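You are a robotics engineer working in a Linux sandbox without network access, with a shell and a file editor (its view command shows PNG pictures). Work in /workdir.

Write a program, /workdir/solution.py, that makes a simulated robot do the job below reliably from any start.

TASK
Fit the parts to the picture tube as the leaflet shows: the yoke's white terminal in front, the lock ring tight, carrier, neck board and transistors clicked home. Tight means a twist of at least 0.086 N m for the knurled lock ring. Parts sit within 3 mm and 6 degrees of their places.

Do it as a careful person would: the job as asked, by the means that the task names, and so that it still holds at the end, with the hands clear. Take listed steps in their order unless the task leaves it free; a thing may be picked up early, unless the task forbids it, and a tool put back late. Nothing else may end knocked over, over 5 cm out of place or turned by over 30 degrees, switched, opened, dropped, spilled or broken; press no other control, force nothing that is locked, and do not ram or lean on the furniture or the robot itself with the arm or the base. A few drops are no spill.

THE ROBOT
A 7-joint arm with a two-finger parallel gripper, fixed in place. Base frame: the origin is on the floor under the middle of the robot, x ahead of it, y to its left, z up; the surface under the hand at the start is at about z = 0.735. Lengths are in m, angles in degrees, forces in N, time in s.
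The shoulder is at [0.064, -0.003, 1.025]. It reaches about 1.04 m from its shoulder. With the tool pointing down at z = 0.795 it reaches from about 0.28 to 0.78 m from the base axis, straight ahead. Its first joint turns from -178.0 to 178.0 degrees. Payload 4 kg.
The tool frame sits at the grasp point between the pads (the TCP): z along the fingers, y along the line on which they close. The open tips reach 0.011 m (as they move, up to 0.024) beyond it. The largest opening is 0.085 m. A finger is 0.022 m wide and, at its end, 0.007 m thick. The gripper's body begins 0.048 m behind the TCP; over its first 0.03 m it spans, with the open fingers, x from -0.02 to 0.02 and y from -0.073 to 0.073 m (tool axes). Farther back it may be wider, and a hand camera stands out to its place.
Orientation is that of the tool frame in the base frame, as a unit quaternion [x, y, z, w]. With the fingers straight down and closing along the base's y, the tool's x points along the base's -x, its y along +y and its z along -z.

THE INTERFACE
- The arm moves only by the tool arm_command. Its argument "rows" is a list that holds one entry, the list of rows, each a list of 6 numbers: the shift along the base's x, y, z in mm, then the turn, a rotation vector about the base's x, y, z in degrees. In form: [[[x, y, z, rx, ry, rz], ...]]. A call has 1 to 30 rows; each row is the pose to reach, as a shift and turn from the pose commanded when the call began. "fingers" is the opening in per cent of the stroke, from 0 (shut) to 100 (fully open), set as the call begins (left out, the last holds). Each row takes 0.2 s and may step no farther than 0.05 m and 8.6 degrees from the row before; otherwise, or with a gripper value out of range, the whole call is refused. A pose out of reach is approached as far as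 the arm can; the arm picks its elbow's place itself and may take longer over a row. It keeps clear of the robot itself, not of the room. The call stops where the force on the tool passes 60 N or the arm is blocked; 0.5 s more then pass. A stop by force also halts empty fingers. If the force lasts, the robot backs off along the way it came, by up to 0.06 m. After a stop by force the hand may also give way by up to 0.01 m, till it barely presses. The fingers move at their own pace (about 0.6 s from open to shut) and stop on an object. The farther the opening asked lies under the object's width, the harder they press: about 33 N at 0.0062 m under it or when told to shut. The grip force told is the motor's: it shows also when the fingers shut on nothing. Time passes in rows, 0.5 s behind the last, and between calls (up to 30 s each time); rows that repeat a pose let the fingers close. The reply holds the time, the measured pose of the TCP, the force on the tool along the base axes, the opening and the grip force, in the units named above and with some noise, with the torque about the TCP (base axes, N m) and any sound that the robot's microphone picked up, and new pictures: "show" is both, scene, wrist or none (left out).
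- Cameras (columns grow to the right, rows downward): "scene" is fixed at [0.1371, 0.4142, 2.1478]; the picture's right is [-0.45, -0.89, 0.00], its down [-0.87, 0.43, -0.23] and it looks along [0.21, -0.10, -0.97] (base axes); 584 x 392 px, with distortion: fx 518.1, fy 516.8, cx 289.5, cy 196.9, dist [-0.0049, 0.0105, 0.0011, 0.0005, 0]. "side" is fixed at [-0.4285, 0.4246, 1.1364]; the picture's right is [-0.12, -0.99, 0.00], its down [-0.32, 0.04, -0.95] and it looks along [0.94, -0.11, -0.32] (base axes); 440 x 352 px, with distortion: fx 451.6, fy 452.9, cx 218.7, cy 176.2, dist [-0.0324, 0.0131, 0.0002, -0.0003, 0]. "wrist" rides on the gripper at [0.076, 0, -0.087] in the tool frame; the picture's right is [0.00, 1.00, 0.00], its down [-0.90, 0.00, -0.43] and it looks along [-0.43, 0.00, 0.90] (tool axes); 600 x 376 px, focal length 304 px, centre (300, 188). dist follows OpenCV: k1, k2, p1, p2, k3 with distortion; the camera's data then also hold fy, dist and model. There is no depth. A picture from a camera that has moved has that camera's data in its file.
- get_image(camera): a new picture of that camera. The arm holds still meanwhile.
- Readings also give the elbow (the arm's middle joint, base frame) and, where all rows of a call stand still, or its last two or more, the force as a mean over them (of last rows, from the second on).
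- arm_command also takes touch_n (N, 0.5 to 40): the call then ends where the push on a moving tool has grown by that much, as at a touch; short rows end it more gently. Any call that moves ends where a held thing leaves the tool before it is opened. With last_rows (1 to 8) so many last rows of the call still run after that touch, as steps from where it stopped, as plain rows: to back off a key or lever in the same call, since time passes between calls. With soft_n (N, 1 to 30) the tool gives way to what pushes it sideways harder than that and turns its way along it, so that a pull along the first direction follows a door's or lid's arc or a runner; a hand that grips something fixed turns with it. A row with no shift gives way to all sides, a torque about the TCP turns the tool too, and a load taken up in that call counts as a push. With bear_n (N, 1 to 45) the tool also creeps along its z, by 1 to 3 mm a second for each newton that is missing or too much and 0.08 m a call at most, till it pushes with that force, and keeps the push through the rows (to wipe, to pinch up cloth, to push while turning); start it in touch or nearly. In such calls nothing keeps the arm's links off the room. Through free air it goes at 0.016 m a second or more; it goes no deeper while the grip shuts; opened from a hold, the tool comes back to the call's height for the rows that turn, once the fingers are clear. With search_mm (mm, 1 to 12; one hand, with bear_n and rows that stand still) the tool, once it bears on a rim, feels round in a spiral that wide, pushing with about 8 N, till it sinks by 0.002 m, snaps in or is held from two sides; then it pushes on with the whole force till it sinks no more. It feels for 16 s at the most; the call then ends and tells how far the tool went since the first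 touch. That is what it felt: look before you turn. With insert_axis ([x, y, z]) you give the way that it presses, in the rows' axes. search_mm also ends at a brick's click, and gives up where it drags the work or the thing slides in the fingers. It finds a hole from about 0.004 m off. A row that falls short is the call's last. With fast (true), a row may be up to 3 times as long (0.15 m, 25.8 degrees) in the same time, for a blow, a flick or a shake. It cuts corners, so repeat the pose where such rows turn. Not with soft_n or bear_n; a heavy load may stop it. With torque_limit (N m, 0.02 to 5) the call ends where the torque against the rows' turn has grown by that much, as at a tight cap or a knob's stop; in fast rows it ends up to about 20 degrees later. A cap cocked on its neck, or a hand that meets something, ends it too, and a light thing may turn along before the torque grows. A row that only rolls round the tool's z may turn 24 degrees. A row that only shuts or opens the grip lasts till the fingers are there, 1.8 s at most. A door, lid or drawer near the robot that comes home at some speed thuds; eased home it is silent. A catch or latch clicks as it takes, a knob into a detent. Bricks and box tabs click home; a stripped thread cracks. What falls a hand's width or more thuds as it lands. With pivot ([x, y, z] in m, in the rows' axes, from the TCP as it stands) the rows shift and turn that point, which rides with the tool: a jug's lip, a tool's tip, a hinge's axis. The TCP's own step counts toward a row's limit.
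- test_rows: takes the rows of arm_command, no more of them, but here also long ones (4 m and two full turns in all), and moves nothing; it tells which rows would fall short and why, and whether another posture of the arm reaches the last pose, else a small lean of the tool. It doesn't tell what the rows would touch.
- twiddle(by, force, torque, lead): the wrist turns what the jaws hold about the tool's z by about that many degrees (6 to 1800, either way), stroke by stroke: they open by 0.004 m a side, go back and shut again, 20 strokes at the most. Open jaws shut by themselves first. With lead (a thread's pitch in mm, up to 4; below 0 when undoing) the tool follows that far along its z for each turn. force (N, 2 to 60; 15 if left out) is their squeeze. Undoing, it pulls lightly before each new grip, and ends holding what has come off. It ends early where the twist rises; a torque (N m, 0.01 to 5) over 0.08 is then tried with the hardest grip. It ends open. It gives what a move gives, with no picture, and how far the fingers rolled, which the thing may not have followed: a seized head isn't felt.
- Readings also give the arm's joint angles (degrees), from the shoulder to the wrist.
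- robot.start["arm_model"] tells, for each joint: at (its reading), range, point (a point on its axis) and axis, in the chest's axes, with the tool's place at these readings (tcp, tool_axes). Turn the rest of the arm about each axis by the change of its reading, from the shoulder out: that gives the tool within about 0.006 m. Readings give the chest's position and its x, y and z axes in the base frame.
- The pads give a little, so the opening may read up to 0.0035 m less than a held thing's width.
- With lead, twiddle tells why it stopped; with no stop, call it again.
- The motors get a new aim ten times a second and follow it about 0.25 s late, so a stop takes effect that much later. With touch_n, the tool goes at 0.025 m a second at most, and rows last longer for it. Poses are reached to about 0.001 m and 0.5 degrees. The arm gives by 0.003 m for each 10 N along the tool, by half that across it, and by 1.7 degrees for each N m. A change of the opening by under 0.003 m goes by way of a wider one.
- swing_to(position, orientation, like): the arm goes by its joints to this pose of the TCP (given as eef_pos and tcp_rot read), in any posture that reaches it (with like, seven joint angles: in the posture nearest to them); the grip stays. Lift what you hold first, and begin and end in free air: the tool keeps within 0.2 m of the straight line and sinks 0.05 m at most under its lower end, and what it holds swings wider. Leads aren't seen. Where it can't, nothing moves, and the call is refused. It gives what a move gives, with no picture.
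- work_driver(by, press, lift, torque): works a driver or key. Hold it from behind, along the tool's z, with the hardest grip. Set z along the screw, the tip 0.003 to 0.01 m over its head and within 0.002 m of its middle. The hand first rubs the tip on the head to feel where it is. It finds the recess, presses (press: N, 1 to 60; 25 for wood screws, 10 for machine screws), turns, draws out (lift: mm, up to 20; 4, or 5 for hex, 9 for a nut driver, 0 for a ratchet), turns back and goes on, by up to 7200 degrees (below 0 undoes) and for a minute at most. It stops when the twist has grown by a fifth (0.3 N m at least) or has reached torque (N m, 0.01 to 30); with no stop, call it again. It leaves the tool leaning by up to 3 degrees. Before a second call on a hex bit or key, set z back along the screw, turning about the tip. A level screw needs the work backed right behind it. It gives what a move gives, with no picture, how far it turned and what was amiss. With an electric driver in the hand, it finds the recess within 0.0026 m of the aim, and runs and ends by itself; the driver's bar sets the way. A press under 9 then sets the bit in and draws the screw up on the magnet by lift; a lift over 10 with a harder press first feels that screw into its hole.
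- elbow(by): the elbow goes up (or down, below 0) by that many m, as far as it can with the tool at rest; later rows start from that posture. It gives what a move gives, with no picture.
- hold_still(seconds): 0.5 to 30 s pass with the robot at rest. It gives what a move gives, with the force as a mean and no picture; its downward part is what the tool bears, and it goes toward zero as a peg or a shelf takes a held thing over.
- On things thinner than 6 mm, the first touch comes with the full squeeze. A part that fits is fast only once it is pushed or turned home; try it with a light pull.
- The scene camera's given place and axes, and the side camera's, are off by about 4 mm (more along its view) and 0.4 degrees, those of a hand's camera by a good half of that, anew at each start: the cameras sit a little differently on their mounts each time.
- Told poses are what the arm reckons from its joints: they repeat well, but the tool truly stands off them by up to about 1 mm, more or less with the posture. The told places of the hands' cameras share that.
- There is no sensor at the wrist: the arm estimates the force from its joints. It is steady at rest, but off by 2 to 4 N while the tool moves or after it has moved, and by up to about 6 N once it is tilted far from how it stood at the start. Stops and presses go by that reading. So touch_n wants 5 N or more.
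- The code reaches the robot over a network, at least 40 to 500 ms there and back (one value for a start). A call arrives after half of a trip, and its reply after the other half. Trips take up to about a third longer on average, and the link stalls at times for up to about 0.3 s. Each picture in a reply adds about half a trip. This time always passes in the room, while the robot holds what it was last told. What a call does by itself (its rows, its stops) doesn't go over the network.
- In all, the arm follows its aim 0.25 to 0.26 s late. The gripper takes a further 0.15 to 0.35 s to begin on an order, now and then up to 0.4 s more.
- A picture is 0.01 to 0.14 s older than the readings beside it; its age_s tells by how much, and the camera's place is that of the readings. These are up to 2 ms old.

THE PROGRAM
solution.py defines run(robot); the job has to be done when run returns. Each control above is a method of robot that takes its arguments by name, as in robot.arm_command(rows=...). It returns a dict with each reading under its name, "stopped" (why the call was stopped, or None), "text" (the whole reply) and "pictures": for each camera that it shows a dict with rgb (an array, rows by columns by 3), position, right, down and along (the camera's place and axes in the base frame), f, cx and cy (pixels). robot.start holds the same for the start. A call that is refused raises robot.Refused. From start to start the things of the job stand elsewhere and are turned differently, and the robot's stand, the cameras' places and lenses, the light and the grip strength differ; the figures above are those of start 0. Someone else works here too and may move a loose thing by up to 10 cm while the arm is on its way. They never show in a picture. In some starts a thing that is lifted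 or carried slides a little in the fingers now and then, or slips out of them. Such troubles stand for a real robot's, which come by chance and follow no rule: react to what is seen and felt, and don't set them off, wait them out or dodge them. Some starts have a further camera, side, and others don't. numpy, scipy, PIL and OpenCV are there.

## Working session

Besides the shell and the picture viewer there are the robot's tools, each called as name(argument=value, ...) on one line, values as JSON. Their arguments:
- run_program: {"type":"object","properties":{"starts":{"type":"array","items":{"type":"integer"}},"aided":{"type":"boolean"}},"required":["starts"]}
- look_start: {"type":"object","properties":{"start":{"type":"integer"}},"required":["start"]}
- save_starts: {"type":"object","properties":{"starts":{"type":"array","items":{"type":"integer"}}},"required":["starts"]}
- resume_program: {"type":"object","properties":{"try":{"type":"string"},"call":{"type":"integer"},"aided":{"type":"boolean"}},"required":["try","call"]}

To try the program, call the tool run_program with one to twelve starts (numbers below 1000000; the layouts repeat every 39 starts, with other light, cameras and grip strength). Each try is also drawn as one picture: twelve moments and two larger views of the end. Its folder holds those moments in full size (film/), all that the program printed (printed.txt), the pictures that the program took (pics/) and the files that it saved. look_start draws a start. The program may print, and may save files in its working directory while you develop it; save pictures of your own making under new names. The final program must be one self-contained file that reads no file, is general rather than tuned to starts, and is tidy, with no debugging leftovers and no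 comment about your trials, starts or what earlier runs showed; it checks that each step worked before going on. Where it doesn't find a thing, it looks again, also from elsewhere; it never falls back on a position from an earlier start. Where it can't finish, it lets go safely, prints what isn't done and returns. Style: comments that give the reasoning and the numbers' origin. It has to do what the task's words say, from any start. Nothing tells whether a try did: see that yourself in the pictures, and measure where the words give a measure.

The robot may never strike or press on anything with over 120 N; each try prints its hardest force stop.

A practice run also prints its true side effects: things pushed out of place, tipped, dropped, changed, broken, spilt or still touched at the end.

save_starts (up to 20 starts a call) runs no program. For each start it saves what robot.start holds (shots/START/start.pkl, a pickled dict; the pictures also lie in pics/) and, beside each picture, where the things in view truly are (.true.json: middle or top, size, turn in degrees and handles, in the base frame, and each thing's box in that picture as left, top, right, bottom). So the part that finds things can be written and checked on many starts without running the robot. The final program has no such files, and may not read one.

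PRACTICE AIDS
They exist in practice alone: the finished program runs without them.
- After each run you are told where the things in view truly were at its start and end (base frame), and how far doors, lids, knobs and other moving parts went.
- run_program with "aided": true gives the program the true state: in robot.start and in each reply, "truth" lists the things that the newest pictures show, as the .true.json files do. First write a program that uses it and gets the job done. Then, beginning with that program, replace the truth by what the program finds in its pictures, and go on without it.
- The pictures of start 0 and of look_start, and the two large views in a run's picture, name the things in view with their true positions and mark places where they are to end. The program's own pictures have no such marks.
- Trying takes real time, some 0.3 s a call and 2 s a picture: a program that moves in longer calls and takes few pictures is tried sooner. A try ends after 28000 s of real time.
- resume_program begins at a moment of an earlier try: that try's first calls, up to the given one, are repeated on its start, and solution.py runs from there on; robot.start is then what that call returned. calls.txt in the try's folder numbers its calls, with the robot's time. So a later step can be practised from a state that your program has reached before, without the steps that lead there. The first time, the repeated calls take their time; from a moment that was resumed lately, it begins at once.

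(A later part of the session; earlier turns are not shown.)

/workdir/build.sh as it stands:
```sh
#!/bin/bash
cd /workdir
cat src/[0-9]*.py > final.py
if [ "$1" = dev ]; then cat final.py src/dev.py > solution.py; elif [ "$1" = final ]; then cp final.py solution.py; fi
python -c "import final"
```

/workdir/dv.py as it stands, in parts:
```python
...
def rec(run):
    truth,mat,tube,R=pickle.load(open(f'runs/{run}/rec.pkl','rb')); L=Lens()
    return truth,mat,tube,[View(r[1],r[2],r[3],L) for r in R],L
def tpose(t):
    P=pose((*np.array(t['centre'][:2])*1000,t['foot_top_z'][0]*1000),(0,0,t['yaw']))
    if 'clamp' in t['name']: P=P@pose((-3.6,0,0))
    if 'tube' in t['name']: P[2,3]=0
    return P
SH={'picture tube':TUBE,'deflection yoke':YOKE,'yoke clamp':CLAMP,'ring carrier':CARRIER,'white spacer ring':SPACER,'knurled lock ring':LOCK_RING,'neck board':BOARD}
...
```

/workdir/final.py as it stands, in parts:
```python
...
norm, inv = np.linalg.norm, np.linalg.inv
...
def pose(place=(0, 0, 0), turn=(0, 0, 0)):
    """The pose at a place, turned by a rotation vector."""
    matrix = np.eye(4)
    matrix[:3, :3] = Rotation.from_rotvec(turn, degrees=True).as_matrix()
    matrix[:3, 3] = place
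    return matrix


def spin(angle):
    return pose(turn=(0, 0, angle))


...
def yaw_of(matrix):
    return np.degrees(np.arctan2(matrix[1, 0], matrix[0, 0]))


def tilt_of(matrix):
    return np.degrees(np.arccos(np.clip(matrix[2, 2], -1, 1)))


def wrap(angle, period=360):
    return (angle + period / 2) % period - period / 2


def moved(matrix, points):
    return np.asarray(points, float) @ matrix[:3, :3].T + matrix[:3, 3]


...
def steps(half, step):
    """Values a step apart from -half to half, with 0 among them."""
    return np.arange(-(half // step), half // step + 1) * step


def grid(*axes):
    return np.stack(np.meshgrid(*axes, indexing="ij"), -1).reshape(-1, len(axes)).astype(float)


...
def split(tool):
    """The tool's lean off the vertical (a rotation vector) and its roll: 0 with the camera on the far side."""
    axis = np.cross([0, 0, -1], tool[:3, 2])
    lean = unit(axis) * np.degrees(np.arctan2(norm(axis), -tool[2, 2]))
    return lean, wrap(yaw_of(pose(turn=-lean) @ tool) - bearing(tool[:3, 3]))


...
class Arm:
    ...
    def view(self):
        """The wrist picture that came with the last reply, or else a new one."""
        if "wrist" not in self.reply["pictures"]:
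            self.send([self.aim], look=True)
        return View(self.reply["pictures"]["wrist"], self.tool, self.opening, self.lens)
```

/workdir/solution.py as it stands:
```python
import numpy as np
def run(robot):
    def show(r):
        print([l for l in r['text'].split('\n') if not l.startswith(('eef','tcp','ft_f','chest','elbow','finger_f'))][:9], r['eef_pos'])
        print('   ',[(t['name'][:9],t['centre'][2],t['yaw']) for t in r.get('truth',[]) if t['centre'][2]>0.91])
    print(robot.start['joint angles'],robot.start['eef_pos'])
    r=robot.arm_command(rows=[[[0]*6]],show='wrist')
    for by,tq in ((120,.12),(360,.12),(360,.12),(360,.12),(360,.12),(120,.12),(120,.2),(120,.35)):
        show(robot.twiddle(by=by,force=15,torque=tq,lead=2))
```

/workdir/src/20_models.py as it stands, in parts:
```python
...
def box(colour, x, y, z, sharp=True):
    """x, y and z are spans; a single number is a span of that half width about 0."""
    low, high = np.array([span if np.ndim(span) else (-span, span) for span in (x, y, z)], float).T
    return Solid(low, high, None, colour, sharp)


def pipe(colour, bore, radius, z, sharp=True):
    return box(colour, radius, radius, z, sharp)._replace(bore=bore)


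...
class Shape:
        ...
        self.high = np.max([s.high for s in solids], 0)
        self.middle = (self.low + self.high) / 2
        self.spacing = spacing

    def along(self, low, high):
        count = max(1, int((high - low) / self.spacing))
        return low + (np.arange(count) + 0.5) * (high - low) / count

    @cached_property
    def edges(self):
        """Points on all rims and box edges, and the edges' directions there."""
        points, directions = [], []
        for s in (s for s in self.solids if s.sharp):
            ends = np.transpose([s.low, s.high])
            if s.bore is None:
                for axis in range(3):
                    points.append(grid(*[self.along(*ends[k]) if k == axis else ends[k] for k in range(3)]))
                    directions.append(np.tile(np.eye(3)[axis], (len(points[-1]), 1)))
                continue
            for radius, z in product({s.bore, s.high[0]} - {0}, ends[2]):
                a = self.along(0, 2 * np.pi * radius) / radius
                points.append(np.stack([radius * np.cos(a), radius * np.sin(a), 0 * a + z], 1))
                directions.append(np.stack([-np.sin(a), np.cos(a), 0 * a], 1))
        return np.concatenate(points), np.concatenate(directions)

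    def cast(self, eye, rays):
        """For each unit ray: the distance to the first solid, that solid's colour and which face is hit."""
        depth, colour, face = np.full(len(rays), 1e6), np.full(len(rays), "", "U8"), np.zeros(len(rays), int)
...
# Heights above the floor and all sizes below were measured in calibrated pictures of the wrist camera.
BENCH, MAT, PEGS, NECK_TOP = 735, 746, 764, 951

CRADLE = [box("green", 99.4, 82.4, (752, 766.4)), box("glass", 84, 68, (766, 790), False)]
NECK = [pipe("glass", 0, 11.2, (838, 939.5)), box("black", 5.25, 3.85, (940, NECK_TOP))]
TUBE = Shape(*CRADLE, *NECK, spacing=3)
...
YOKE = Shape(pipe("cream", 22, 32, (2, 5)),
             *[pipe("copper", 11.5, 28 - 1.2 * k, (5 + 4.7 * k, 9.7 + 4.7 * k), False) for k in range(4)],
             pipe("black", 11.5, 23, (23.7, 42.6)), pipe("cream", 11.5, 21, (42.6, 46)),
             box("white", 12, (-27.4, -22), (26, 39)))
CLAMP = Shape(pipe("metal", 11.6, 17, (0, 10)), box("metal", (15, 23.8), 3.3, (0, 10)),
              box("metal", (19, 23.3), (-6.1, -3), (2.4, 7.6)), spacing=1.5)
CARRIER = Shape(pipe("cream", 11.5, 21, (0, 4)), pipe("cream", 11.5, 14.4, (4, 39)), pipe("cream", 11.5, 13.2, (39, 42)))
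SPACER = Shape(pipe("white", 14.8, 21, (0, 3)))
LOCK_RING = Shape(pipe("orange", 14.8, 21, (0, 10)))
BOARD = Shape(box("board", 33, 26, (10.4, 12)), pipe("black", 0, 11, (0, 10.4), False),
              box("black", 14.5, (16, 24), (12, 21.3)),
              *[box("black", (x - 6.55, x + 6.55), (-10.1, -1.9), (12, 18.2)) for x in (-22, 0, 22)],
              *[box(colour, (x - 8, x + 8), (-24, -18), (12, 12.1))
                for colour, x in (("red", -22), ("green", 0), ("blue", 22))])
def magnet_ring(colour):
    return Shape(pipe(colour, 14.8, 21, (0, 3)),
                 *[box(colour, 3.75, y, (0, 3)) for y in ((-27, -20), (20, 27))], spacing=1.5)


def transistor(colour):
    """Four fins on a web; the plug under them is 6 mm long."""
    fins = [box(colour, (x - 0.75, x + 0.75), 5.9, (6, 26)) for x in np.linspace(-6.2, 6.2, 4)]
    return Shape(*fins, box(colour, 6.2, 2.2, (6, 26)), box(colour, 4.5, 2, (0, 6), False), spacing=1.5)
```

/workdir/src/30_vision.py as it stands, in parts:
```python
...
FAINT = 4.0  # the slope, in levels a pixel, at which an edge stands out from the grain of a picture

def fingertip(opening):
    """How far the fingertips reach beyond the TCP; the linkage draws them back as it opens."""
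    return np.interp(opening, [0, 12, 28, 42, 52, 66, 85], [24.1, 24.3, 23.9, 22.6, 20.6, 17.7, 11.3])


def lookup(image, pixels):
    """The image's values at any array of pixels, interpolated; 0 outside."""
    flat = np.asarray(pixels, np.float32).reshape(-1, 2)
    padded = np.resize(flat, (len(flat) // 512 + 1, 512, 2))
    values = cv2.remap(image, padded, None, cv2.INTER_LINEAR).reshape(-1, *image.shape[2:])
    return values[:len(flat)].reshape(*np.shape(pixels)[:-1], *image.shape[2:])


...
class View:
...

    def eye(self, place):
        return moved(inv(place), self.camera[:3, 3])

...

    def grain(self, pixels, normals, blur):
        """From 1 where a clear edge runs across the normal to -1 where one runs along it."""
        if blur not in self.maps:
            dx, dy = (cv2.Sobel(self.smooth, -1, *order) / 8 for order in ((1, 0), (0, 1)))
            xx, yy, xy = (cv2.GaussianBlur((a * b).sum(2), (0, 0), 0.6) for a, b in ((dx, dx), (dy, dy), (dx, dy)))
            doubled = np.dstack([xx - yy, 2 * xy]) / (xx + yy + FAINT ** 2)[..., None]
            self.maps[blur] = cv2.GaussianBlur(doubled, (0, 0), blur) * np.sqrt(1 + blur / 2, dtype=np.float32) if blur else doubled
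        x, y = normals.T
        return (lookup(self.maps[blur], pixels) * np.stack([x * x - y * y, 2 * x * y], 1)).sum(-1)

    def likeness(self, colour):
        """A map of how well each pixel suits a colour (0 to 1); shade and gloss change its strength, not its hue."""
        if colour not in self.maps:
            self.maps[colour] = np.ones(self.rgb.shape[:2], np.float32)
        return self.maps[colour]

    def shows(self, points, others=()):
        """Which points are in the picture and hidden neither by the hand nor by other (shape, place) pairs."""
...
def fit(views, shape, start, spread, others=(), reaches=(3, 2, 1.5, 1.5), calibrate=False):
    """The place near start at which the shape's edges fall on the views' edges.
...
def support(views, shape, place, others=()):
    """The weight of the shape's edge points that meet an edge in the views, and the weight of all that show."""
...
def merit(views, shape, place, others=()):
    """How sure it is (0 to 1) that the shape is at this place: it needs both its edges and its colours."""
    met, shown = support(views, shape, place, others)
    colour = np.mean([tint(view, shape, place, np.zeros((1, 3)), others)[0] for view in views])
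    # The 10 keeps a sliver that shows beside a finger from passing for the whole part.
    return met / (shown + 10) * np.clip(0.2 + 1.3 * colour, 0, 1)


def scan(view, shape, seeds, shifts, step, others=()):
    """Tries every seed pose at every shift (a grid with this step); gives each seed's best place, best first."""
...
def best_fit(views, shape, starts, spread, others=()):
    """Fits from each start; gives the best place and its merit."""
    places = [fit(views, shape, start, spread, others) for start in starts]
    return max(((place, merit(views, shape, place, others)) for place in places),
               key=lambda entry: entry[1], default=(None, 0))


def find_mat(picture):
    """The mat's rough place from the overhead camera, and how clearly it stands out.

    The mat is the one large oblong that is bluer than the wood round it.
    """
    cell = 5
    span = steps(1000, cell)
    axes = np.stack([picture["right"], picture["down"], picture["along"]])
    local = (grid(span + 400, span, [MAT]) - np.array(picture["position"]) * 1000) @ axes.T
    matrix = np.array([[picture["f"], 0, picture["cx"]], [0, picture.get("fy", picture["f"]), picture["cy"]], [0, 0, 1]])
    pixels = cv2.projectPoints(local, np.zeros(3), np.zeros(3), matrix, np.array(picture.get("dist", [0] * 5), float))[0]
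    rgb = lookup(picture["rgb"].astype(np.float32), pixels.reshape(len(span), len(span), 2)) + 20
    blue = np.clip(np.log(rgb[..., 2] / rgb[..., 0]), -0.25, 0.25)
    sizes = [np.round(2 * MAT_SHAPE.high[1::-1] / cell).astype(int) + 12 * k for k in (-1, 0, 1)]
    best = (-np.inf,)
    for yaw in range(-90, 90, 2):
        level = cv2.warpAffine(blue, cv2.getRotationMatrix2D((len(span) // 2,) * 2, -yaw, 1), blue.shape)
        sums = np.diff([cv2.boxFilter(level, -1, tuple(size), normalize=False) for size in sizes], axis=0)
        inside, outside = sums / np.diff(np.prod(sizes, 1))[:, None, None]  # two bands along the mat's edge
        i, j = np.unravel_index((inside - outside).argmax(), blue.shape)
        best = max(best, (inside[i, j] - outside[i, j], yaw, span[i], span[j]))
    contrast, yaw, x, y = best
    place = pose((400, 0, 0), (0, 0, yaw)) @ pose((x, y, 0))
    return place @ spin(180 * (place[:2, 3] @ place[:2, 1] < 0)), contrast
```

```bash
cd /workdir; python - <<'EOF'
s=open('src/20_models.py').read()
s=s.replace('box("green", 99.4, 82.4, (752, 766.4))','box("cradle", 99.4, 82.4, (750.5, 766.4))').replace('pipe("glass", 0, 11.2, (838, 939.5)), box("black", 5.25, 3.85, (940, NECK_TOP))','pipe("glass", 0, 11.3, (838, 939.7)), box("black", 5.35, 3.85, (940, NECK_TOP))')
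s=s.replace('BENCH, MAT, PEGS, NECK_TOP = 735, 746, 764, 951','BENCH, MAT, PEG_BOARD, NECK_TOP = 735, 746, 754, 951')
s+='''# ------------------------------------------------------------------------------------------- parts

# heading: where the camera's side of the hand points in the part's frame (the fingers close across it);
# middle: the x of the point midway between the pads; cost: how much less sure this grip is.
Grip = namedtuple("Grip", "heading width middle cost")


def grips(width, headings, play=(0,), middle=0, cost=0):
    return [Grip(heading + side * off, width, middle, cost + off / 4)
            for heading in headings for off in play for side in ({1, -1} if off else {1})]


@dataclass(eq=False)
class Part:
    name: str
    shape: Shape
    colour: str  # the colour to look for
    seat: tuple  # where its foot belongs in the tube's frame
    period: int  # it looks the same after a turn by this much; 0 if round
    grips: list
    tips: tuple  # the fingertips' height over its foot, best first; the last serves on the tube
    level: float = MAT  # the height of its foot as laid out
    holder: Shape = None  # what it is laid out on, if not the mat
    clicks: bool = False
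    angular: bool = False  # as against round with a small tab, lug or terminal


def leaflet():
    """The parts in the leaflet's order.  Each shape is drawn the way round that the leaflet shows."""
    all_round = range(0, 360, 15)
    peg = Shape(box("wood", 36, 46, (-18, -10)), pipe("wood", 0, 17, (-10, 3)))
    foam = Shape(box("foam", 19, 19, (-6, 5.6)))
    # The play of a grip is how far the hand can turn before a pad 22 wide meets the tab, lug or terminal.
    parts = [Part("yoke", YOKE, "copper", (0, 0, 838), 360, grips(46, (90, 270), (0, 15, 30)), (36, 38.5, 43.3)),
             Part("clamp", CLAMP, "metal", (0, 0, 884), 360,
                  grips(34, (0, 180), (0, 12, 24)) + grips(40.8, (90, 270), (0, 8), 3.4, 15), (1.5, 3.5)),
             Part("carrier", CARRIER, "cream", (0, 0, 894), 0, grips(28.8, all_round), (27, 31), clicks=True)]
    shapes = {colour: magnet_ring(colour) for colour in ("black", "red", "blue")} | {"white": SPACER}
    for k, colour in enumerate("black black white red red white blue blue".split()):
        name, period, holds = ("spacer", 0, grips(42, all_round)) if colour == "white" \\
            else ("magnet ring", 180, grips(42, (90, 270), (0, 12, 24, 36)))
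        parts.append(Part(f"{colour} {name}", shapes[colour], colour, (0, 0, 898 + 3 * k), period, holds,
                          (-3.5, -2, 0.8), 764, peg))
    # The lock ring first rests on the start of its thread, 6 above the last ring.
    parts.append(Part("lock ring", LOCK_RING, "orange", (0, 0, 928), 0, grips(42, all_round), (2, 4)))
    parts.append(Part("neck board", BOARD, "blue", (0, 0, 942), 360, grips(52, (0, 180)) + grips(66, (90, 270), cost=10),
                      (4, 6), clicks=True, angular=True))
    for colour, x in (("red", -22), ("green", 0), ("blue", 22)):
        parts.append(Part(f"{colour} transistor", transistor(colour), colour, (x, -6, 954.5), 180,
                          grips(12, (0, 180)) + grips(14, (90, 270), cost=10), (12, 15, 18), 752, foam, True, True))
    return parts


'''
open('src/20_models.py','w').write(s)

s=open('src/30_vision.py').read()
s=s.replace('''            self.maps[colour] = np.ones(self.rgb.shape[:2], np.float32)
''','''            *hue, darkest, brightest = COLOURS[colour]
            hue, chroma, light = np.array(hue), self.tones[..., :2], self.tones[..., 2]
            strength = np.clip(chroma @ hue / (hue @ hue + 1e-6), 0.6, 1.5)
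            off = norm(chroma - strength[..., None] * hue, axis=2) / (0.1 + 0.1 * norm(hue))
            beyond = np.maximum(np.maximum(darkest - light, light - brightest), 0) / 0.2
            self.maps[colour] = np.exp(-(off ** 2 + beyond ** 2) / 2).astype(np.float32)
''')
s=s.replace('''    @cached_property
    def fingers(self):''','''    @cached_property
    def tones(self):
        """Each pixel's hue and brightness, in the measure of COLOURS."""
        logs = np.log((cv2.GaussianBlur(self.rgb, (0, 0), 0.7) + 10.0) / (self.lens.mat_colour + 10))
        return np.dstack([logs[..., ::2] - logs[..., 1:2] + COLOURS["mat"][:2], logs.mean(2)])

    @cached_property
    def fingers(self):''')
s=s.replace('''

def fingertip(opening):''','''
# Hue as log(red / green) and log(blue / green) with grey at 0, then the range of log brightness.  All are
# taken relative to the mat in the same camera, which cancels the light's and the camera's cast.
COLOURS = {"mat": (-0.14, 0.15, -1.2, 0.3), "cradle": (-0.25, -0.15, -1.8, -0.2), "glass": (0, 0, -1.6, 0),
           "black": (0.04, -0.02, -3, -0.7), "white": (0, 0, -0.9, 1), "cream": (0.02, -0.07, -1.4, 1),
           "metal": (0, 0, -1.8, 1), "copper": (0.43, -0.33, -2, -0.6), "board": (0.3, -0.47, -1.6, 0),
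           "orange": (0.45, -0.6, -1.8, 0.1), "red": (0.92, -0.07, -2.2, 0), "green": (-0.5, -0.5, -2.4, -0.2),
           "blue": (-0.28, 0.62, -2.2, 0)}


def fingertip(opening):''',1)
s=s.replace('''    def grain(self, pixels, normals, blur):
        """From 1 where a clear edge runs across the normal to -1 where one runs along it."""
        if blur not in self.maps:
            dx, dy = (cv2.Sobel(self.smooth, -1, *order) / 8 for order in ((1, 0), (0, 1)))
            xx, yy, xy = (cv2.GaussianBlur((a * b).sum(2), (0, 0), 0.6) for a, b in ((dx, dx), (dy, dy), (dx, dy)))
            doubled = np.dstack([xx - yy, 2 * xy]) / (xx + yy + FAINT ** 2)[..., None]
            self.maps[blur] = cv2.GaussianBlur(doubled, (0, 0), blur) * np.sqrt(1 + blur / 2, dtype=np.float32) if blur else doubled
''','''    @cached_property
    def slopes(self):
        """At each pixel the cosine and sine of twice the slope's direction, faded where there is no clear edge."""
        dx, dy = (cv2.Sobel(self.smooth, -1, *order) / 8 for order in ((1, 0), (0, 1)))
        xx, yy, xy = (cv2.GaussianBlur((a * b).sum(2), (0, 0), 0.6) for a, b in ((dx, dx), (dy, dy), (dx, dy)))
        return np.dstack([xx - yy, 2 * xy]) / (xx + yy + FAINT ** 2)[..., None]

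    def grain(self, pixels, normals, blur):
        """From 1 where a clear edge runs across the normal to -1 where one runs along it."""
        if blur not in self.maps:
            self.maps[blur] = cv2.GaussianBlur(self.slopes, (0, 0), blur + 0.01)
''')
s=s.replace('''    def eye(self, place):''','''    def on_level(self, pixels, height):
        """Where the rays through these pixels meet a level plane."""
        camera = self.camera
        rays = np.insert((pixels - self.centre) / self.focal, 2, 1, axis=-1) @ camera[:3, :3].T
        return camera[:3, 3] + rays * (height - camera[2, 3]) / np.minimum(rays[..., 2:], -1e-3)

    def eye(self, place):''')
s=s.replace('''def find_mat(picture):''','''def best_turn(views, part, place, angles, others=()):
    """The part turned about its own axis to where its tab, lug or terminal is best borne out."""
    def evidence(turned):
        met, shown = support(views, part.shape, turned, others)
        return met - 0.45 * shown  # edge points that meet nothing count against it

    return max((place @ spin(angle) for angle in angles), key=evidence)


def sightings(view, part):
    """The spots on the bench where edges and the part's colour come thickest."""
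    size = 12 * view.focal / (view.camera[2, 3] - MAT)
    density = cv2.GaussianBlur(view.likeness(part.colour) * norm(view.slopes, axis=2) * view.fingers, (0, 0), size)
    peaks = (density == cv2.dilate(density, np.ones((int(3 * size),) * 2))) & (density > 0.015)
    pixels = np.argwhere(peaks)[np.argsort(-density[peaks]), ::-1]
    return view.on_level(pixels, part.level + part.shape.middle[2])


def attitudes(part, tilt):
    """The ways that the part can lie at this tilt, near enough to each other for a fit to take over."""
    if not tilt:
        return [spin(yaw) for yaw in (range(0, part.period, 15) if part.angular else [0])]
    sides = range(0, part.period, 90) if part.angular else [0]
    return [spin(way) @ pose(turn=(tilt, 0, 0)) @ spin(side) for side in sides
            for way in range(0, 360, 15 if part.angular or tilt > 45 else 45)]


def locate(view, part, spot, reach, tilts, others=(), guesses=()):
    """Looks for a loose part within reach of a spot; gives its place and the merit of that."""
    shape, starts, loose = part.shape, list(guesses), [4, 4, 5, 8, 8, 8]
    step = max(1.5, reach / 10)
    shifts = grid(steps(reach, step), steps(reach, step), [0])
    for tilt in tilts:
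        seeds = []
        for attitude in attitudes(part, tilt):
            middle, bottom = moved(attitude, shape.middle), moved(attitude, shape.edges[0])[:, 2].min()
            height = MAT + middle[2] - bottom if tilt > 45 else part.level + shape.middle[2]
            seeds.append(pose(view.on_level(view.pixels(spot), height) - middle) @ attitude)
        starts += scan(view, shape, seeds, shifts, step, others)[:2]
    place, score = best_fit([view], shape, starts, loose, others)
    if score > 0.25 and part.period and not part.angular:
        turned = best_turn([view], part, place, range(0, part.period, 6), others)
        place, score = best_fit([view], shape, [turned], loose, others)
    # One view leaves height and tilt a little unsure; a part that nearly stands on a known level does stand on it.
    if score > 0.25 and tilt_of(place) < 15:
        pixel = view.pixels(moved(place, shape.middle))
        flat = [pose(view.on_level(pixel, level + shape.middle[2])) @ spin(yaw_of(place)) @ pose(-shape.middle)
                for level in {part.level, MAT, BENCH, PEG_BOARD if part.level > PEG_BOARD else MAT}]
        standing = best_fit([view], shape, flat, [3, 3, 0.3, 0.01, 0.01, 5], others)
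        if standing[1] > score - 0.05:
            return standing
    return place, score


def find_mat(picture):''')
open('src/30_vision.py','w').write(s)
EOF
./build.sh; cat > t6.py <<'EOF'
from dv import *
parts=leaflet(); kinds={p.shape:p for p in parts}.values()
for n in (6,15,28,29):
    truth,mat,tube,V,L=rec(f'011_start{n}'); TF=tpose(truth[0])
    L.mat_colour=np.median(lookup(V[0].rgb,V[0].pixels(moved(mat,grid(steps(120,10),np.arange(-150,-60,10),[MAT])))),0)
    p=fit(V[:5],TUBE,tube,[5,5,.01,.01,.01,2],reaches=(10,8,6,4,3,2,1.5,1.5),calibrate=True); t=time.time()
    print('==',n,[round(merit([v],TUBE,p),2) for v in V[:5]])
    for part in kinds:
        out=[];k=0
        for v in V[5:]:
            for s in sightings(v,part)[:6]:
                q=moved(inv(p),s)
                if q[1]<-260 or abs(q[0])<95 and abs(q[1])<80: continue
                k+=1
                P,m=locate(v,part,s,30,(0,25) if part.name=='clamp' else (0,),[(TUBE,p)])
                if m>0.25:
                    c=[t for t in truth if SH[t['name']].solids[0].colour==part.shape.solids[0].colour and norm((inv(p)@P)[:2,3]-(inv(TF)@tpose(t))[:2,3])<12]
                    if c: d=inv(inv(TF)@tpose(c[0]))@inv(p)@P; out.append(f"{m:.2f}({d[0,3]:.1f},{d[1,3]:.1f},{d[2,3]:.1f},y{wrap(yaw_of(d),part.period or 1):.0f},t{tilt_of(d):.0f})")
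                    else: out.append(f"F{m:.2f}@{(inv(p)@P)[:3,3].round()}")
        print(part.name,k,*out)
    print(time.time()-t)
EOF
python t6.py
```

```text
== 6 [np.float64(0.81), np.float64(0.72), np.float64(0.82), np.float64(0.83), np.float64(0.88)]
yoke 15 0.66(-0.3,-1.1,0.0,y0,t0)
clamp 9 F0.39@[-393.  -67.  740.] F0.47@[  63. -253.  747.] F0.39@[282. -76. 735.] F0.36@[185. -97. 757.] F0.41@[258. -76. 735.] F0.29@[181. -79. 748.] F0.30@[ 653. -120.  746.]
carrier 9 0.68(0.4,-0.3,0.0,y0,t0) 0.66(-0.4,-0.2,0.0,y0,t0)
black magnet ring 9 0.59(-0.6,0.1,-0.1,y-1,t0)
white spacer 11 0.76(-1.0,-0.3,0.0,y-0,t0) 0.85(-0.1,0.2,0.1,y0,t0) F0.30@[ 103. -291.  735.] F0.30@[188. -91. 764.] F0.52@[267. -61. 746.]
red magnet ring 15 0.66(-0.7,0.2,-0.1,y0,t0) 0.66(-0.7,0.2,-0.1,y0,t0) 0.69(-0.0,-0.0,-0.1,y-0,t0)
blue magnet ring 18 0.74(-0.0,-0.0,-0.0,y-0,t0) 0.74(-0.0,-0.0,-0.0,y-0,t0) 0.69(-0.1,0.1,-0.1,y0,t0) 0.69(-0.1,0.1,-0.1,y-0,t0)
lock ring 17 F0.26@[-238.  -60.  746.] F0.33@[-311.   34.  754.] 0.77(-0.5,-0.4,-0.0,y0,t0) 0.77(-0.5,-0.4,-0.0,y0,t0)
neck board 18 0.67(0.1,-0.1,-0.0,y0,t0) F0.31@[ 77.  38. 750.] F0.38@[ 73. -51. 749.]
red transistor 15 F0.26@[-165.   56.  735.] 0.48(3.8,-1.7,-6.0,y-0,t0) 0.41(-0.8,-0.1,0.0,y1,t0)
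green transistor 6 0.47(3.9,-3.2,-6.0,y1,t0) 0.34(0.3,-9.5,-17.0,y89,t0)
blue transistor 18 F0.26@[-383.   14.  755.] F0.48@[369. -72. 746.] F0.36@[367. -77. 735.] F0.27@[109. -83. 752.]
15.408037900924683
== 15 [np.float64(0.73), np.float64(0.69), np.float64(0.85), np.float64(0.81), np.float64(0.86)]
yoke 14 0.65(0.8,0.9,-0.1,y0,t0)
clamp 11 F0.29@[-394.  -66.  739.] F0.33@[  64. -252.  747.] F0.31@[-236.   31.  746.] F0.40@[283. -75. 735.] F0.38@[186. -96. 758.] F0.41@[259. -74. 735.] F0.30@[168. -94. 745.] F0.29@[ 452. -242.  747.] F0.26@[368.  76. 747.]
carrier 10 0.66(1.7,1.4,0.0,y0,t0) 0.66(1.2,1.2,-0.0,y0,t0) F0.33@[ 687. -128.  735.]
black magnet ring 10 F0.31@[ 550. -261.  764.]
white spacer 11 0.74(0.7,-1.9,0.0,y0,t0) 0.83(0.3,-1.4,0.1,y0,t0) F0.49@[269. -61. 746.] F0.32@[183. -91. 764.] F0.31@[169. -90. 764.]
red magnet ring 14 0.67(0.4,-0.6,-0.0,y-0,t0) 0.68(0.3,-1.6,-0.0,y0,t0) 0.68(0.3,-1.6,-0.0,y0,t0)
blue magnet ring 18 0.72(1.0,-0.9,-0.0,y-0,t0) 0.72(1.0,-0.9,-0.0,y-0,t0) 0.70(0.1,-1.4,-0.1,y0,t0) 0.70(0.1,-1.4,-0.1,y0,t0)
lock ring 15 F0.30@[-311.   35.  753.] 0.72(-1.9,-0.6,-0.0,y-0,t0)
neck board 18 F0.38@[-75. -51. 750.] 0.75(0.8,2.8,-0.1,y0,t0) 0.47(5.5,2.8,-0.1,y0,t0) F0.37@[ 74.  50. 748.]
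red transistor 14 0.49(5.4,1.4,-6.0,y-0,t0)
green transistor 10 0.46(6.1,-0.8,-6.0,y0,t0) 0.34(2.7,-6.9,-17.0,y-89,t0)
blue transistor 18 F0.48@[370. -72. 746.] F0.28@[366.  13. 735.] F0.26@[366. -77. 735.] F0.26@[106. -85. 752.]
16.370681285858154
== 28 [np.float64(0.79), np.float64(0.68), np.float64(0.83), np.float64(0.83), np.float64(0.88)]
yoke 15 0.67(0.3,-1.7,-0.1,y0,t0)
clamp 9 F0.39@[-392.  -65.  740.] F0.27@[-244.   31.  754.] F0.38@[282. -76. 735.] F0.37@[185. -98. 755.] F0.45@[259. -73. 743.] F0.39@[167. -95. 743.] 0.27(7.8,0.3,4.0,y64,t0)
carrier 12 0.60(-0.2,-1.9,0.0,y0,t0) 0.68(-0.9,-2.8,0.0,y0,t0)
black magnet ring 8
white spacer 13 0.76(-0.2,3.1,0.0,y0,t0) 0.85(0.6,2.1,0.1,y-0,t0) F0.32@[ 109. -290.  735.] F0.47@[268. -61. 746.] F0.36@[ 552. -259.  764.] F0.33@[187. -91. 764.] F0.47@[267. -62. 746.] F0.34@[169. -91. 764.] F0.29@[ 432. -271.  764.]
red magnet ring 17 0.66(1.5,2.1,-0.1,y0,t0) 0.66(1.5,2.1,-0.1,y0,t0) 0.68(-0.0,2.6,-0.1,y-0,t0)
blue magnet ring 18 0.73(0.6,1.9,-0.0,y-0,t0) 0.69(0.7,3.5,-0.1,y-0,t0) 0.69(0.7,3.5,-0.1,y-0,t0)
lock ring 16 0.75(0.4,-2.0,0.0,y0,t0) 0.82(-1.7,-2.3,-0.1,y0,t12)
neck board 18 0.71(-0.1,-2.0,-0.0,y0,t0) F0.30@[ 80.  54. 746.]
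red transistor 17 F0.26@[-169.   57.  752.] 0.47(4.5,-3.3,-6.0,y0,t0)
green transistor 9 0.47(3.9,-5.5,-6.0,y-0,t0) F0.33@[ 366. -118.  735.]
blue transistor 18 F0.28@[-372.   55.  754.] F0.47@[369. -73. 746.] F0.36@[365. -73. 746.] F0.27@[107. -85. 752.]
16.33044409751892
== 29 [np.float64(0.66), np.float64(0.64), np.float64(0.78), np.float64(0.8), np.float64(0.8)]
yoke 14 0.59(0.7,-2.0,0.1,y0,t0) 0.55(0.0,-3.1,0.1,y-1,t0)
clamp 8 F0.38@[-391.  -57.  748.] F0.28@[-234.   31.  751.] F0.37@[285. -81. 736.] F0.40@[ 185. -101.  748.] F0.35@[257. -77. 735.] F0.30@[167. -94. 746.] F0.31@[ 654. -124.  746.] 0.34(1.0,0.9,11.0,y-173,t0)
carrier 10 F0.45@[-240.   35.  745.] 0.55(-0.4,-2.2,0.0,y-0,t0) 0.58(-1.4,-2.3,0.0,y-0,t0)
black magnet ring 8 0.49(-0.7,0.8,-0.2,y-0,t0) F0.27@[ 639. -111.  764.]
white spacer 11 0.70(-1.0,0.2,0.0,y0,t0) 0.77(-0.1,0.7,4.1,y-0,t5) F0.45@[269. -62. 746.] F0.29@[188. -91. 764.] F0.44@[267. -62. 746.] F0.28@[168. -91. 764.] F0.27@[ 639. -111.  764.]
red magnet ring 16 0.63(-0.3,0.9,-0.0,y0,t0) 0.61(-0.6,1.3,-0.1,y0,t0)
blue magnet ring 18 0.61(-0.3,1.2,0.0,y-1,t0) 0.60(0.1,0.9,-0.1,y-0,t0) 0.59(0.1,0.9,-0.1,y-0,t0)
lock ring 17 0.69(1.4,-1.6,-2.9,y-0,t5) 0.63(-0.4,-1.7,0.0,y-0,t0)
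neck board 18 F0.30@[-75. -52. 750.] 0.65(0.3,-1.0,0.0,y0,t0) F0.39@[ 74.  37. 750.]
red transistor 16 F0.43@[377. -37. 735.]
green transistor 10 0.42(3.0,-7.2,-6.0,y-41,t0) 0.29(2.2,-10.9,-17.0,y88,t0)
blue transistor 18 F0.26@[-375.   56.  755.] F0.25@[-107.  -82.  752.] F0.40@[377. -77. 735.] F0.29@[109. -83. 752.]
16.982048988342285
```

```bash
cd /workdir; ls; ls src; wc src/*; cat build.sh; cat src/10_base.py src/20_models.py
```

```text
build.sh
cal1.py
dv.py
e1.py
e2.py
e3.py
e4.py
e5.py
e6.py
e7.py
explib.py
final.py
fitlib.py
m2.py
pics
probe.py
runs
shots
solution.py
src
start0
t1.py
t2.py
t3.py
t4.py
t5.py
t6.py
tmp
tools.py
v1.py
10_base.py
20_models.py
30_vision.py
40_arm.py
   70   267  2024 src/10_base.py
  202  1492 10863 src/20_models.py
  331  2370 17945 src/30_vision.py
  133   769  6238 src/40_arm.py
  736  4898 37070 total
#!/bin/bash
cd /workdir
cat src/[0-9]*.py > final.py
if [ "$1" = dev ]; then cat final.py src/dev.py > solution.py; elif [ "$1" = final ]; then cp final.py solution.py; fi
python -c "import final"
"""Fit yoke, clamp, carrier, rings, neck board and transistors to the picture tube.

Every part is described as a few boxes and pipes.  Fitting the edges of such a model to the wrist
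camera's pictures tells where the part lies, how it sits in the fingers and how it sits on the tube.
Lengths are in mm and angles in degrees; a pose is a 4 x 4 matrix.  The tube's frame has its origin on
the floor under the neck, x to the robot's right and y away from the robot, so "in front" is -y.
"""
from collections import namedtuple
from dataclasses import dataclass
from functools import cached_property
from itertools import product

import cv2
import numpy as np
from scipy.spatial.transform import Rotation

norm, inv = np.linalg.norm, np.linalg.inv


# ---------------------------------------------------------------------------------------- geometry

def pose(place=(0, 0, 0), turn=(0, 0, 0)):
    """The pose at a place, turned by a rotation vector."""
    matrix = np.eye(4)
    matrix[:3, :3] = Rotation.from_rotvec(turn, degrees=True).as_matrix()
    matrix[:3, 3] = place
    return matrix


def spin(angle):
    return pose(turn=(0, 0, angle))


def raised(matrix, by):
    return pose((0, 0, by)) @ matrix


def turn_of(matrix):
    return Rotation.from_matrix(matrix[:3, :3]).as_rotvec(degrees=True)


def yaw_of(matrix):
    return np.degrees(np.arctan2(matrix[1, 0], matrix[0, 0]))


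def tilt_of(matrix):
    return np.degrees(np.arccos(np.clip(matrix[2, 2], -1, 1)))


def wrap(angle, period=360):
    return (angle + period / 2) % period - period / 2


def moved(matrix, points):
    return np.asarray(points, float) @ matrix[:3, :3].T + matrix[:3, 3]


def unit(vectors):
    return vectors / (norm(vectors, axis=-1, keepdims=True) + 1e-12)


def steps(half, step):
    """Values a step apart from -half to half, with 0 among them."""
    return np.arange(-(half // step), half // step + 1) * step


def grid(*axes):
    return np.stack(np.meshgrid(*axes, indexing="ij"), -1).reshape(-1, len(axes)).astype(float)


# ------------------------------------------------------------------------------------------ shapes

# A box has no bore; a pipe stands on the z axis and has one (0 for a rod).  A solid that is not
# sharp only stands in for a curved surface: it hides what is behind it but has no edges to look for.
Solid = namedtuple("Solid", "low high bore colour sharp")


def box(colour, x, y, z, sharp=True):
    """x, y and z are spans; a single number is a span of that half width about 0."""
    low, high = np.array([span if np.ndim(span) else (-span, span) for span in (x, y, z)], float).T
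    return Solid(low, high, None, colour, sharp)


def pipe(colour, bore, radius, z, sharp=True):
    return box(colour, radius, radius, z, sharp)._replace(bore=bore)


def chord(eye, rays, radius):
    """How far along each ray it enters and leaves an endless cylinder about the z axis."""
    a = (rays[:, :2] ** 2).sum(1) + 1e-12
    b = rays[:, :2] @ eye[:2]
    square = b * b - a * (eye[:2] @ eye[:2] - radius ** 2)
    half = np.where(square > 0, np.sqrt(np.abs(square)), -1e6)
    return (-b - half) / a, (-b + half) / a


class Shape:
    def __init__(self, *solids, spacing=2.0):
        self.solids = solids
        self.low = np.min([s.low for s in solids], 0)
        self.high = np.max([s.high for s in solids], 0)
        self.middle = (self.low + self.high) / 2
        self.spacing = spacing

    def along(self, low, high):
        count = max(1, int((high - low) / self.spacing))
        return low + (np.arange(count) + 0.5) * (high - low) / count

    @cached_property
    def edges(self):
        """Points on all rims and box edges, and the edges' directions there."""
        points, directions = [], []
        for s in (s for s in self.solids if s.sharp):
            ends = np.transpose([s.low, s.high])
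            if s.bore is None:
                for axis in range(3):
                    points.append(grid(*[self.along(*ends[k]) if k == axis else ends[k] for k in range(3)]))
                    directions.append(np.tile(np.eye(3)[axis], (len(points[-1]), 1)))
                continue
            for radius, z in product({s.bore, s.high[0]} - {0}, ends[2]):
                a = self.along(0, 2 * np.pi * radius) / radius
                points.append(np.stack([radius * np.cos(a), radius * np.sin(a), 0 * a + z], 1))
                directions.append(np.stack([-np.sin(a), np.cos(a), 0 * a], 1))
        return np.concatenate(points), np.concatenate(directions)

    def cast(self, eye, rays):
        """For each unit ray: the distance to the first solid, that solid's colour and which face is hit."""
        depth, colour, face = np.full(len(rays), 1e6), np.full(len(rays), "", "U8"), np.zeros(len(rays), int)
        slope = 1 / np.where(np.abs(rays) < 1e-9, 1e-9, rays).T
        for s in self.solids:
            a, b = (s.low - eye)[:, None] * slope, (s.high - eye)[:, None] * slope
            near, far = np.minimum(a, b), np.maximum(a, b)
            if s.bore is not None:
                near[:2], far[:2] = chord(eye, rays, s.high[0])
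            enter, side = near.max(0), near.argmax(0)
            if s.bore:
                first, last = chord(eye, rays, s.bore)
                hollow = (first < enter) & (enter < last)
                enter, side = np.where(hollow, last, enter), np.where(hollow, 3, side)
            hit = (enter < far.min(0)) & (enter < depth)
            depth[hit], colour[hit], face[hit] = enter[hit], s.colour, side[hit]
        return depth, colour, face

    def outline(self, eye):
        """The edge points that an eye sees, their directions and their weights.

        An edge shows where two rays that pass just either side of it meet different things.  A crease
        within one colour depends on the light, so it counts less.
        """
        points, directions = ([part] for part in self.edges)
        distance = norm(eye[:2])
        for s in self.solids:
            if s.sharp and s.bore is not None and distance > s.high[0]:
                for a in np.arctan2(eye[1], eye[0]) + np.arccos(s.high[0] / distance) * np.array([1, -1]):
                    points.append(grid([s.high[0] * np.cos(a)], [s.high[0] * np.sin(a)], self.along(s.low[2], s.high[2])))
                    directions.append(np.tile([0.0, 0, 1], (len(points[-1]), 1)))
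        points, directions = np.concatenate(points), np.concatenate(directions)
        aside = 0.005 * unit(np.cross(directions, points - eye))
        both = self.cast(eye, unit(np.concatenate([points + aside, points - aside]) - eye))
        depth, colour, face = (values.reshape(2, -1) for values in both)
        step = (colour[0] != colour[1]) | (np.abs(depth[0] - depth[1]) > 0.8)
        weight = np.where(step, 1.0, 0.7 * (face[0] != face[1]))
        seen = (weight > 0) & (np.abs(depth - norm(points - eye, axis=1)).min(0) < 1.5)
        return points[seen], directions[seen], weight[seen]

    def patches(self, eye):
        """Points spread over the faces that an eye sees, and their colours."""
        spots = self.low + np.random.default_rng(0).random((500, 3)) * (self.high - self.low)
        rays = unit(spots - eye)
        depth, colour, _ = self.cast(eye, rays)
        hit = colour != ""
        return eye + rays[hit] * depth[hit, None], colour[hit]

    def gap(self, points):
        """How far each point is from the nearest solid (0 inside); bores count as filled."""
        gaps = []
        for s in self.solids:
            out = np.maximum(np.maximum(s.low - points, points - s.high), 0)
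            if s.bore is not None:
                out[:, 0], out[:, 1] = np.maximum(norm(points[:, :2], axis=1) - s.high[0], 0), 0
            gaps.append(norm(out, axis=1))
        return np.min(gaps, 0)


# Heights above the floor and all sizes below were measured in calibrated pictures of the wrist camera.
BENCH, MAT, PEG_BOARD, NECK_TOP = 735, 746, 754, 951

CRADLE = [box("cradle", 99.4, 82.4, (750.5, 766.4)), box("glass", 84, 68, (766, 790), False)]
NECK = [pipe("glass", 0, 11.3, (838, 939.7)), box("black", 5.35, 3.85, (940, NECK_TOP))]
TUBE = Shape(*CRADLE, *NECK, spacing=3)
MAT_SHAPE = Shape(box("mat", 430, 190, (BENCH, MAT)), spacing=12)

YOKE = Shape(pipe("cream", 22, 32, (2, 5)),
             *[pipe("copper", 11.5, 28 - 1.2 * k, (5 + 4.7 * k, 9.7 + 4.7 * k), False) for k in range(4)],
             pipe("black", 11.5, 23, (23.7, 42.6)), pipe("cream", 11.5, 21, (42.6, 46)),
             box("white", 12, (-27.4, -22), (26, 39)))
CLAMP = Shape(pipe("metal", 11.6, 17, (0, 10)), box("metal", (15, 23.8), 3.3, (0, 10)),
              box("metal", (19, 23.3), (-6.1, -3), (2.4, 7.6)), spacing=1.5)
CARRIER = Shape(pipe("cream", 11.5, 21, (0, 4)), pipe("cream", 11.5, 14.4, (4, 39)), pipe("cream", 11.5, 13.2, (39, 42)))
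SPACER = Shape(pipe("white", 14.8, 21, (0, 3)))
LOCK_RING = Shape(pipe("orange", 14.8, 21, (0, 10)))
BOARD = Shape(box("board", 33, 26, (10.4, 12)), pipe("black", 0, 11, (0, 10.4), False),
              box("black", 14.5, (16, 24), (12, 21.3)),
              *[box("black", (x - 6.55, x + 6.55), (-10.1, -1.9), (12, 18.2)) for x in (-22, 0, 22)],
              *[box(colour, (x - 8, x + 8), (-24, -18), (12, 12.1))
                for colour, x in (("red", -22), ("green", 0), ("blue", 22))])


def magnet_ring(colour):
    return Shape(pipe(colour, 14.8, 21, (0, 3)),
                 *[box(colour, 3.75, y, (0, 3)) for y in ((-27, -20), (20, 27))], spacing=1.5)


def transistor(colour):
    """Four fins on a web; the plug under them is 6 mm long."""
    fins = [box(colour, (x - 0.75, x + 0.75), 5.9, (6, 26)) for x in np.linspace(-6.2, 6.2, 4)]
    return Shape(*fins, box(colour, 6.2, 2.2, (6, 26)), box(colour, 4.5, 2, (0, 6), False), spacing=1.5)


# ------------------------------------------------------------------------------------------- parts

# heading: where the camera's side of the hand points in the part's frame (the fingers close across it);
# middle: the x of the point midway between the pads; cost: how much less sure this grip is.
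Grip = namedtuple("Grip", "heading width middle cost")


def grips(width, headings, play=(0,), middle=0, cost=0):
    return [Grip(heading + side * off, width, middle, cost + off / 4)
            for heading in headings for off in play for side in ({1, -1} if off else {1})]


@dataclass(eq=False)
class Part:
    name: str
    shape: Shape
    colour: str  # the colour to look for
    seat: tuple  # where its foot belongs in the tube's frame
    period: int  # it looks the same after a turn by this much; 0 if round
    grips: list
    tips: tuple  # the fingertips' height over its foot, best first; the last serves on the tube
    level: float = MAT  # the height of its foot as laid out
    holder: Shape = None  # what it is laid out on, if not the mat
    clicks: bool = False
    angular: bool = False  # as against round with a small tab, lug or terminal


def leaflet():
    """The parts in the leaflet's order.  Each shape is drawn the way round that the leaflet shows."""
    all_round = range(0, 360, 15)
    peg = Shape(box("wood", 36, 46, (-18, -10)), pipe("wood", 0, 17, (-10, 3)))
    foam = Shape(box("foam", 19, 19, (-6, 5.6)))
    # The play of a grip is how far the hand can turn before a pad 22 wide meets the tab, lug or terminal.
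    parts = [Part("yoke", YOKE, "copper", (0, 0, 838), 360, grips(46, (90, 270), (0, 15, 30)), (36, 38.5, 43.3)),
             Part("clamp", CLAMP, "metal", (0, 0, 884), 360,
                  grips(34, (0, 180), (0, 12, 24)) + grips(40.8, (90, 270), (0, 8), 3.4, 15), (1.5, 3.5)),
             Part("carrier", CARRIER, "cream", (0, 0, 894), 0, grips(28.8, all_round), (27, 31), clicks=True)]
    shapes = {colour: magnet_ring(colour) for colour in ("black", "red", "blue")} | {"white": SPACER}
    for k, colour in enumerate("black black white red red white blue blue".split()):
        name, period, holds = ("spacer", 0, grips(42, all_round)) if colour == "white" \
            else ("magnet ring", 180, grips(42, (90, 270), (0, 12, 24, 36)))
        parts.append(Part(f"{colour} {name}", shapes[colour], colour, (0, 0, 898 + 3 * k), period, holds,
                          (-3.5, -2, 0.8), 764, peg))
    # The lock ring first rests on the start of its thread, 6 above the last ring.
    parts.append(Part("lock ring", LOCK_RING, "orange", (0, 0, 928), 0, grips(42, all_round), (2, 4)))
    parts.append(Part("neck board", BOARD, "blue", (0, 0, 942), 360, grips(52, (0, 180)) + grips(66, (90, 270), cost=10),
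                      (4, 6), clicks=True, angular=True))
    for colour, x in (("red", -22), ("green", 0), ("blue", 22)):
        parts.append(Part(f"{colour} transistor", transistor(colour), colour, (x, -6, 954.5), 180,
                          grips(12, (0, 180)) + grips(14, (90, 270), cost=10), (12, 15, 18), 752, foam, True, True))
    return parts
```

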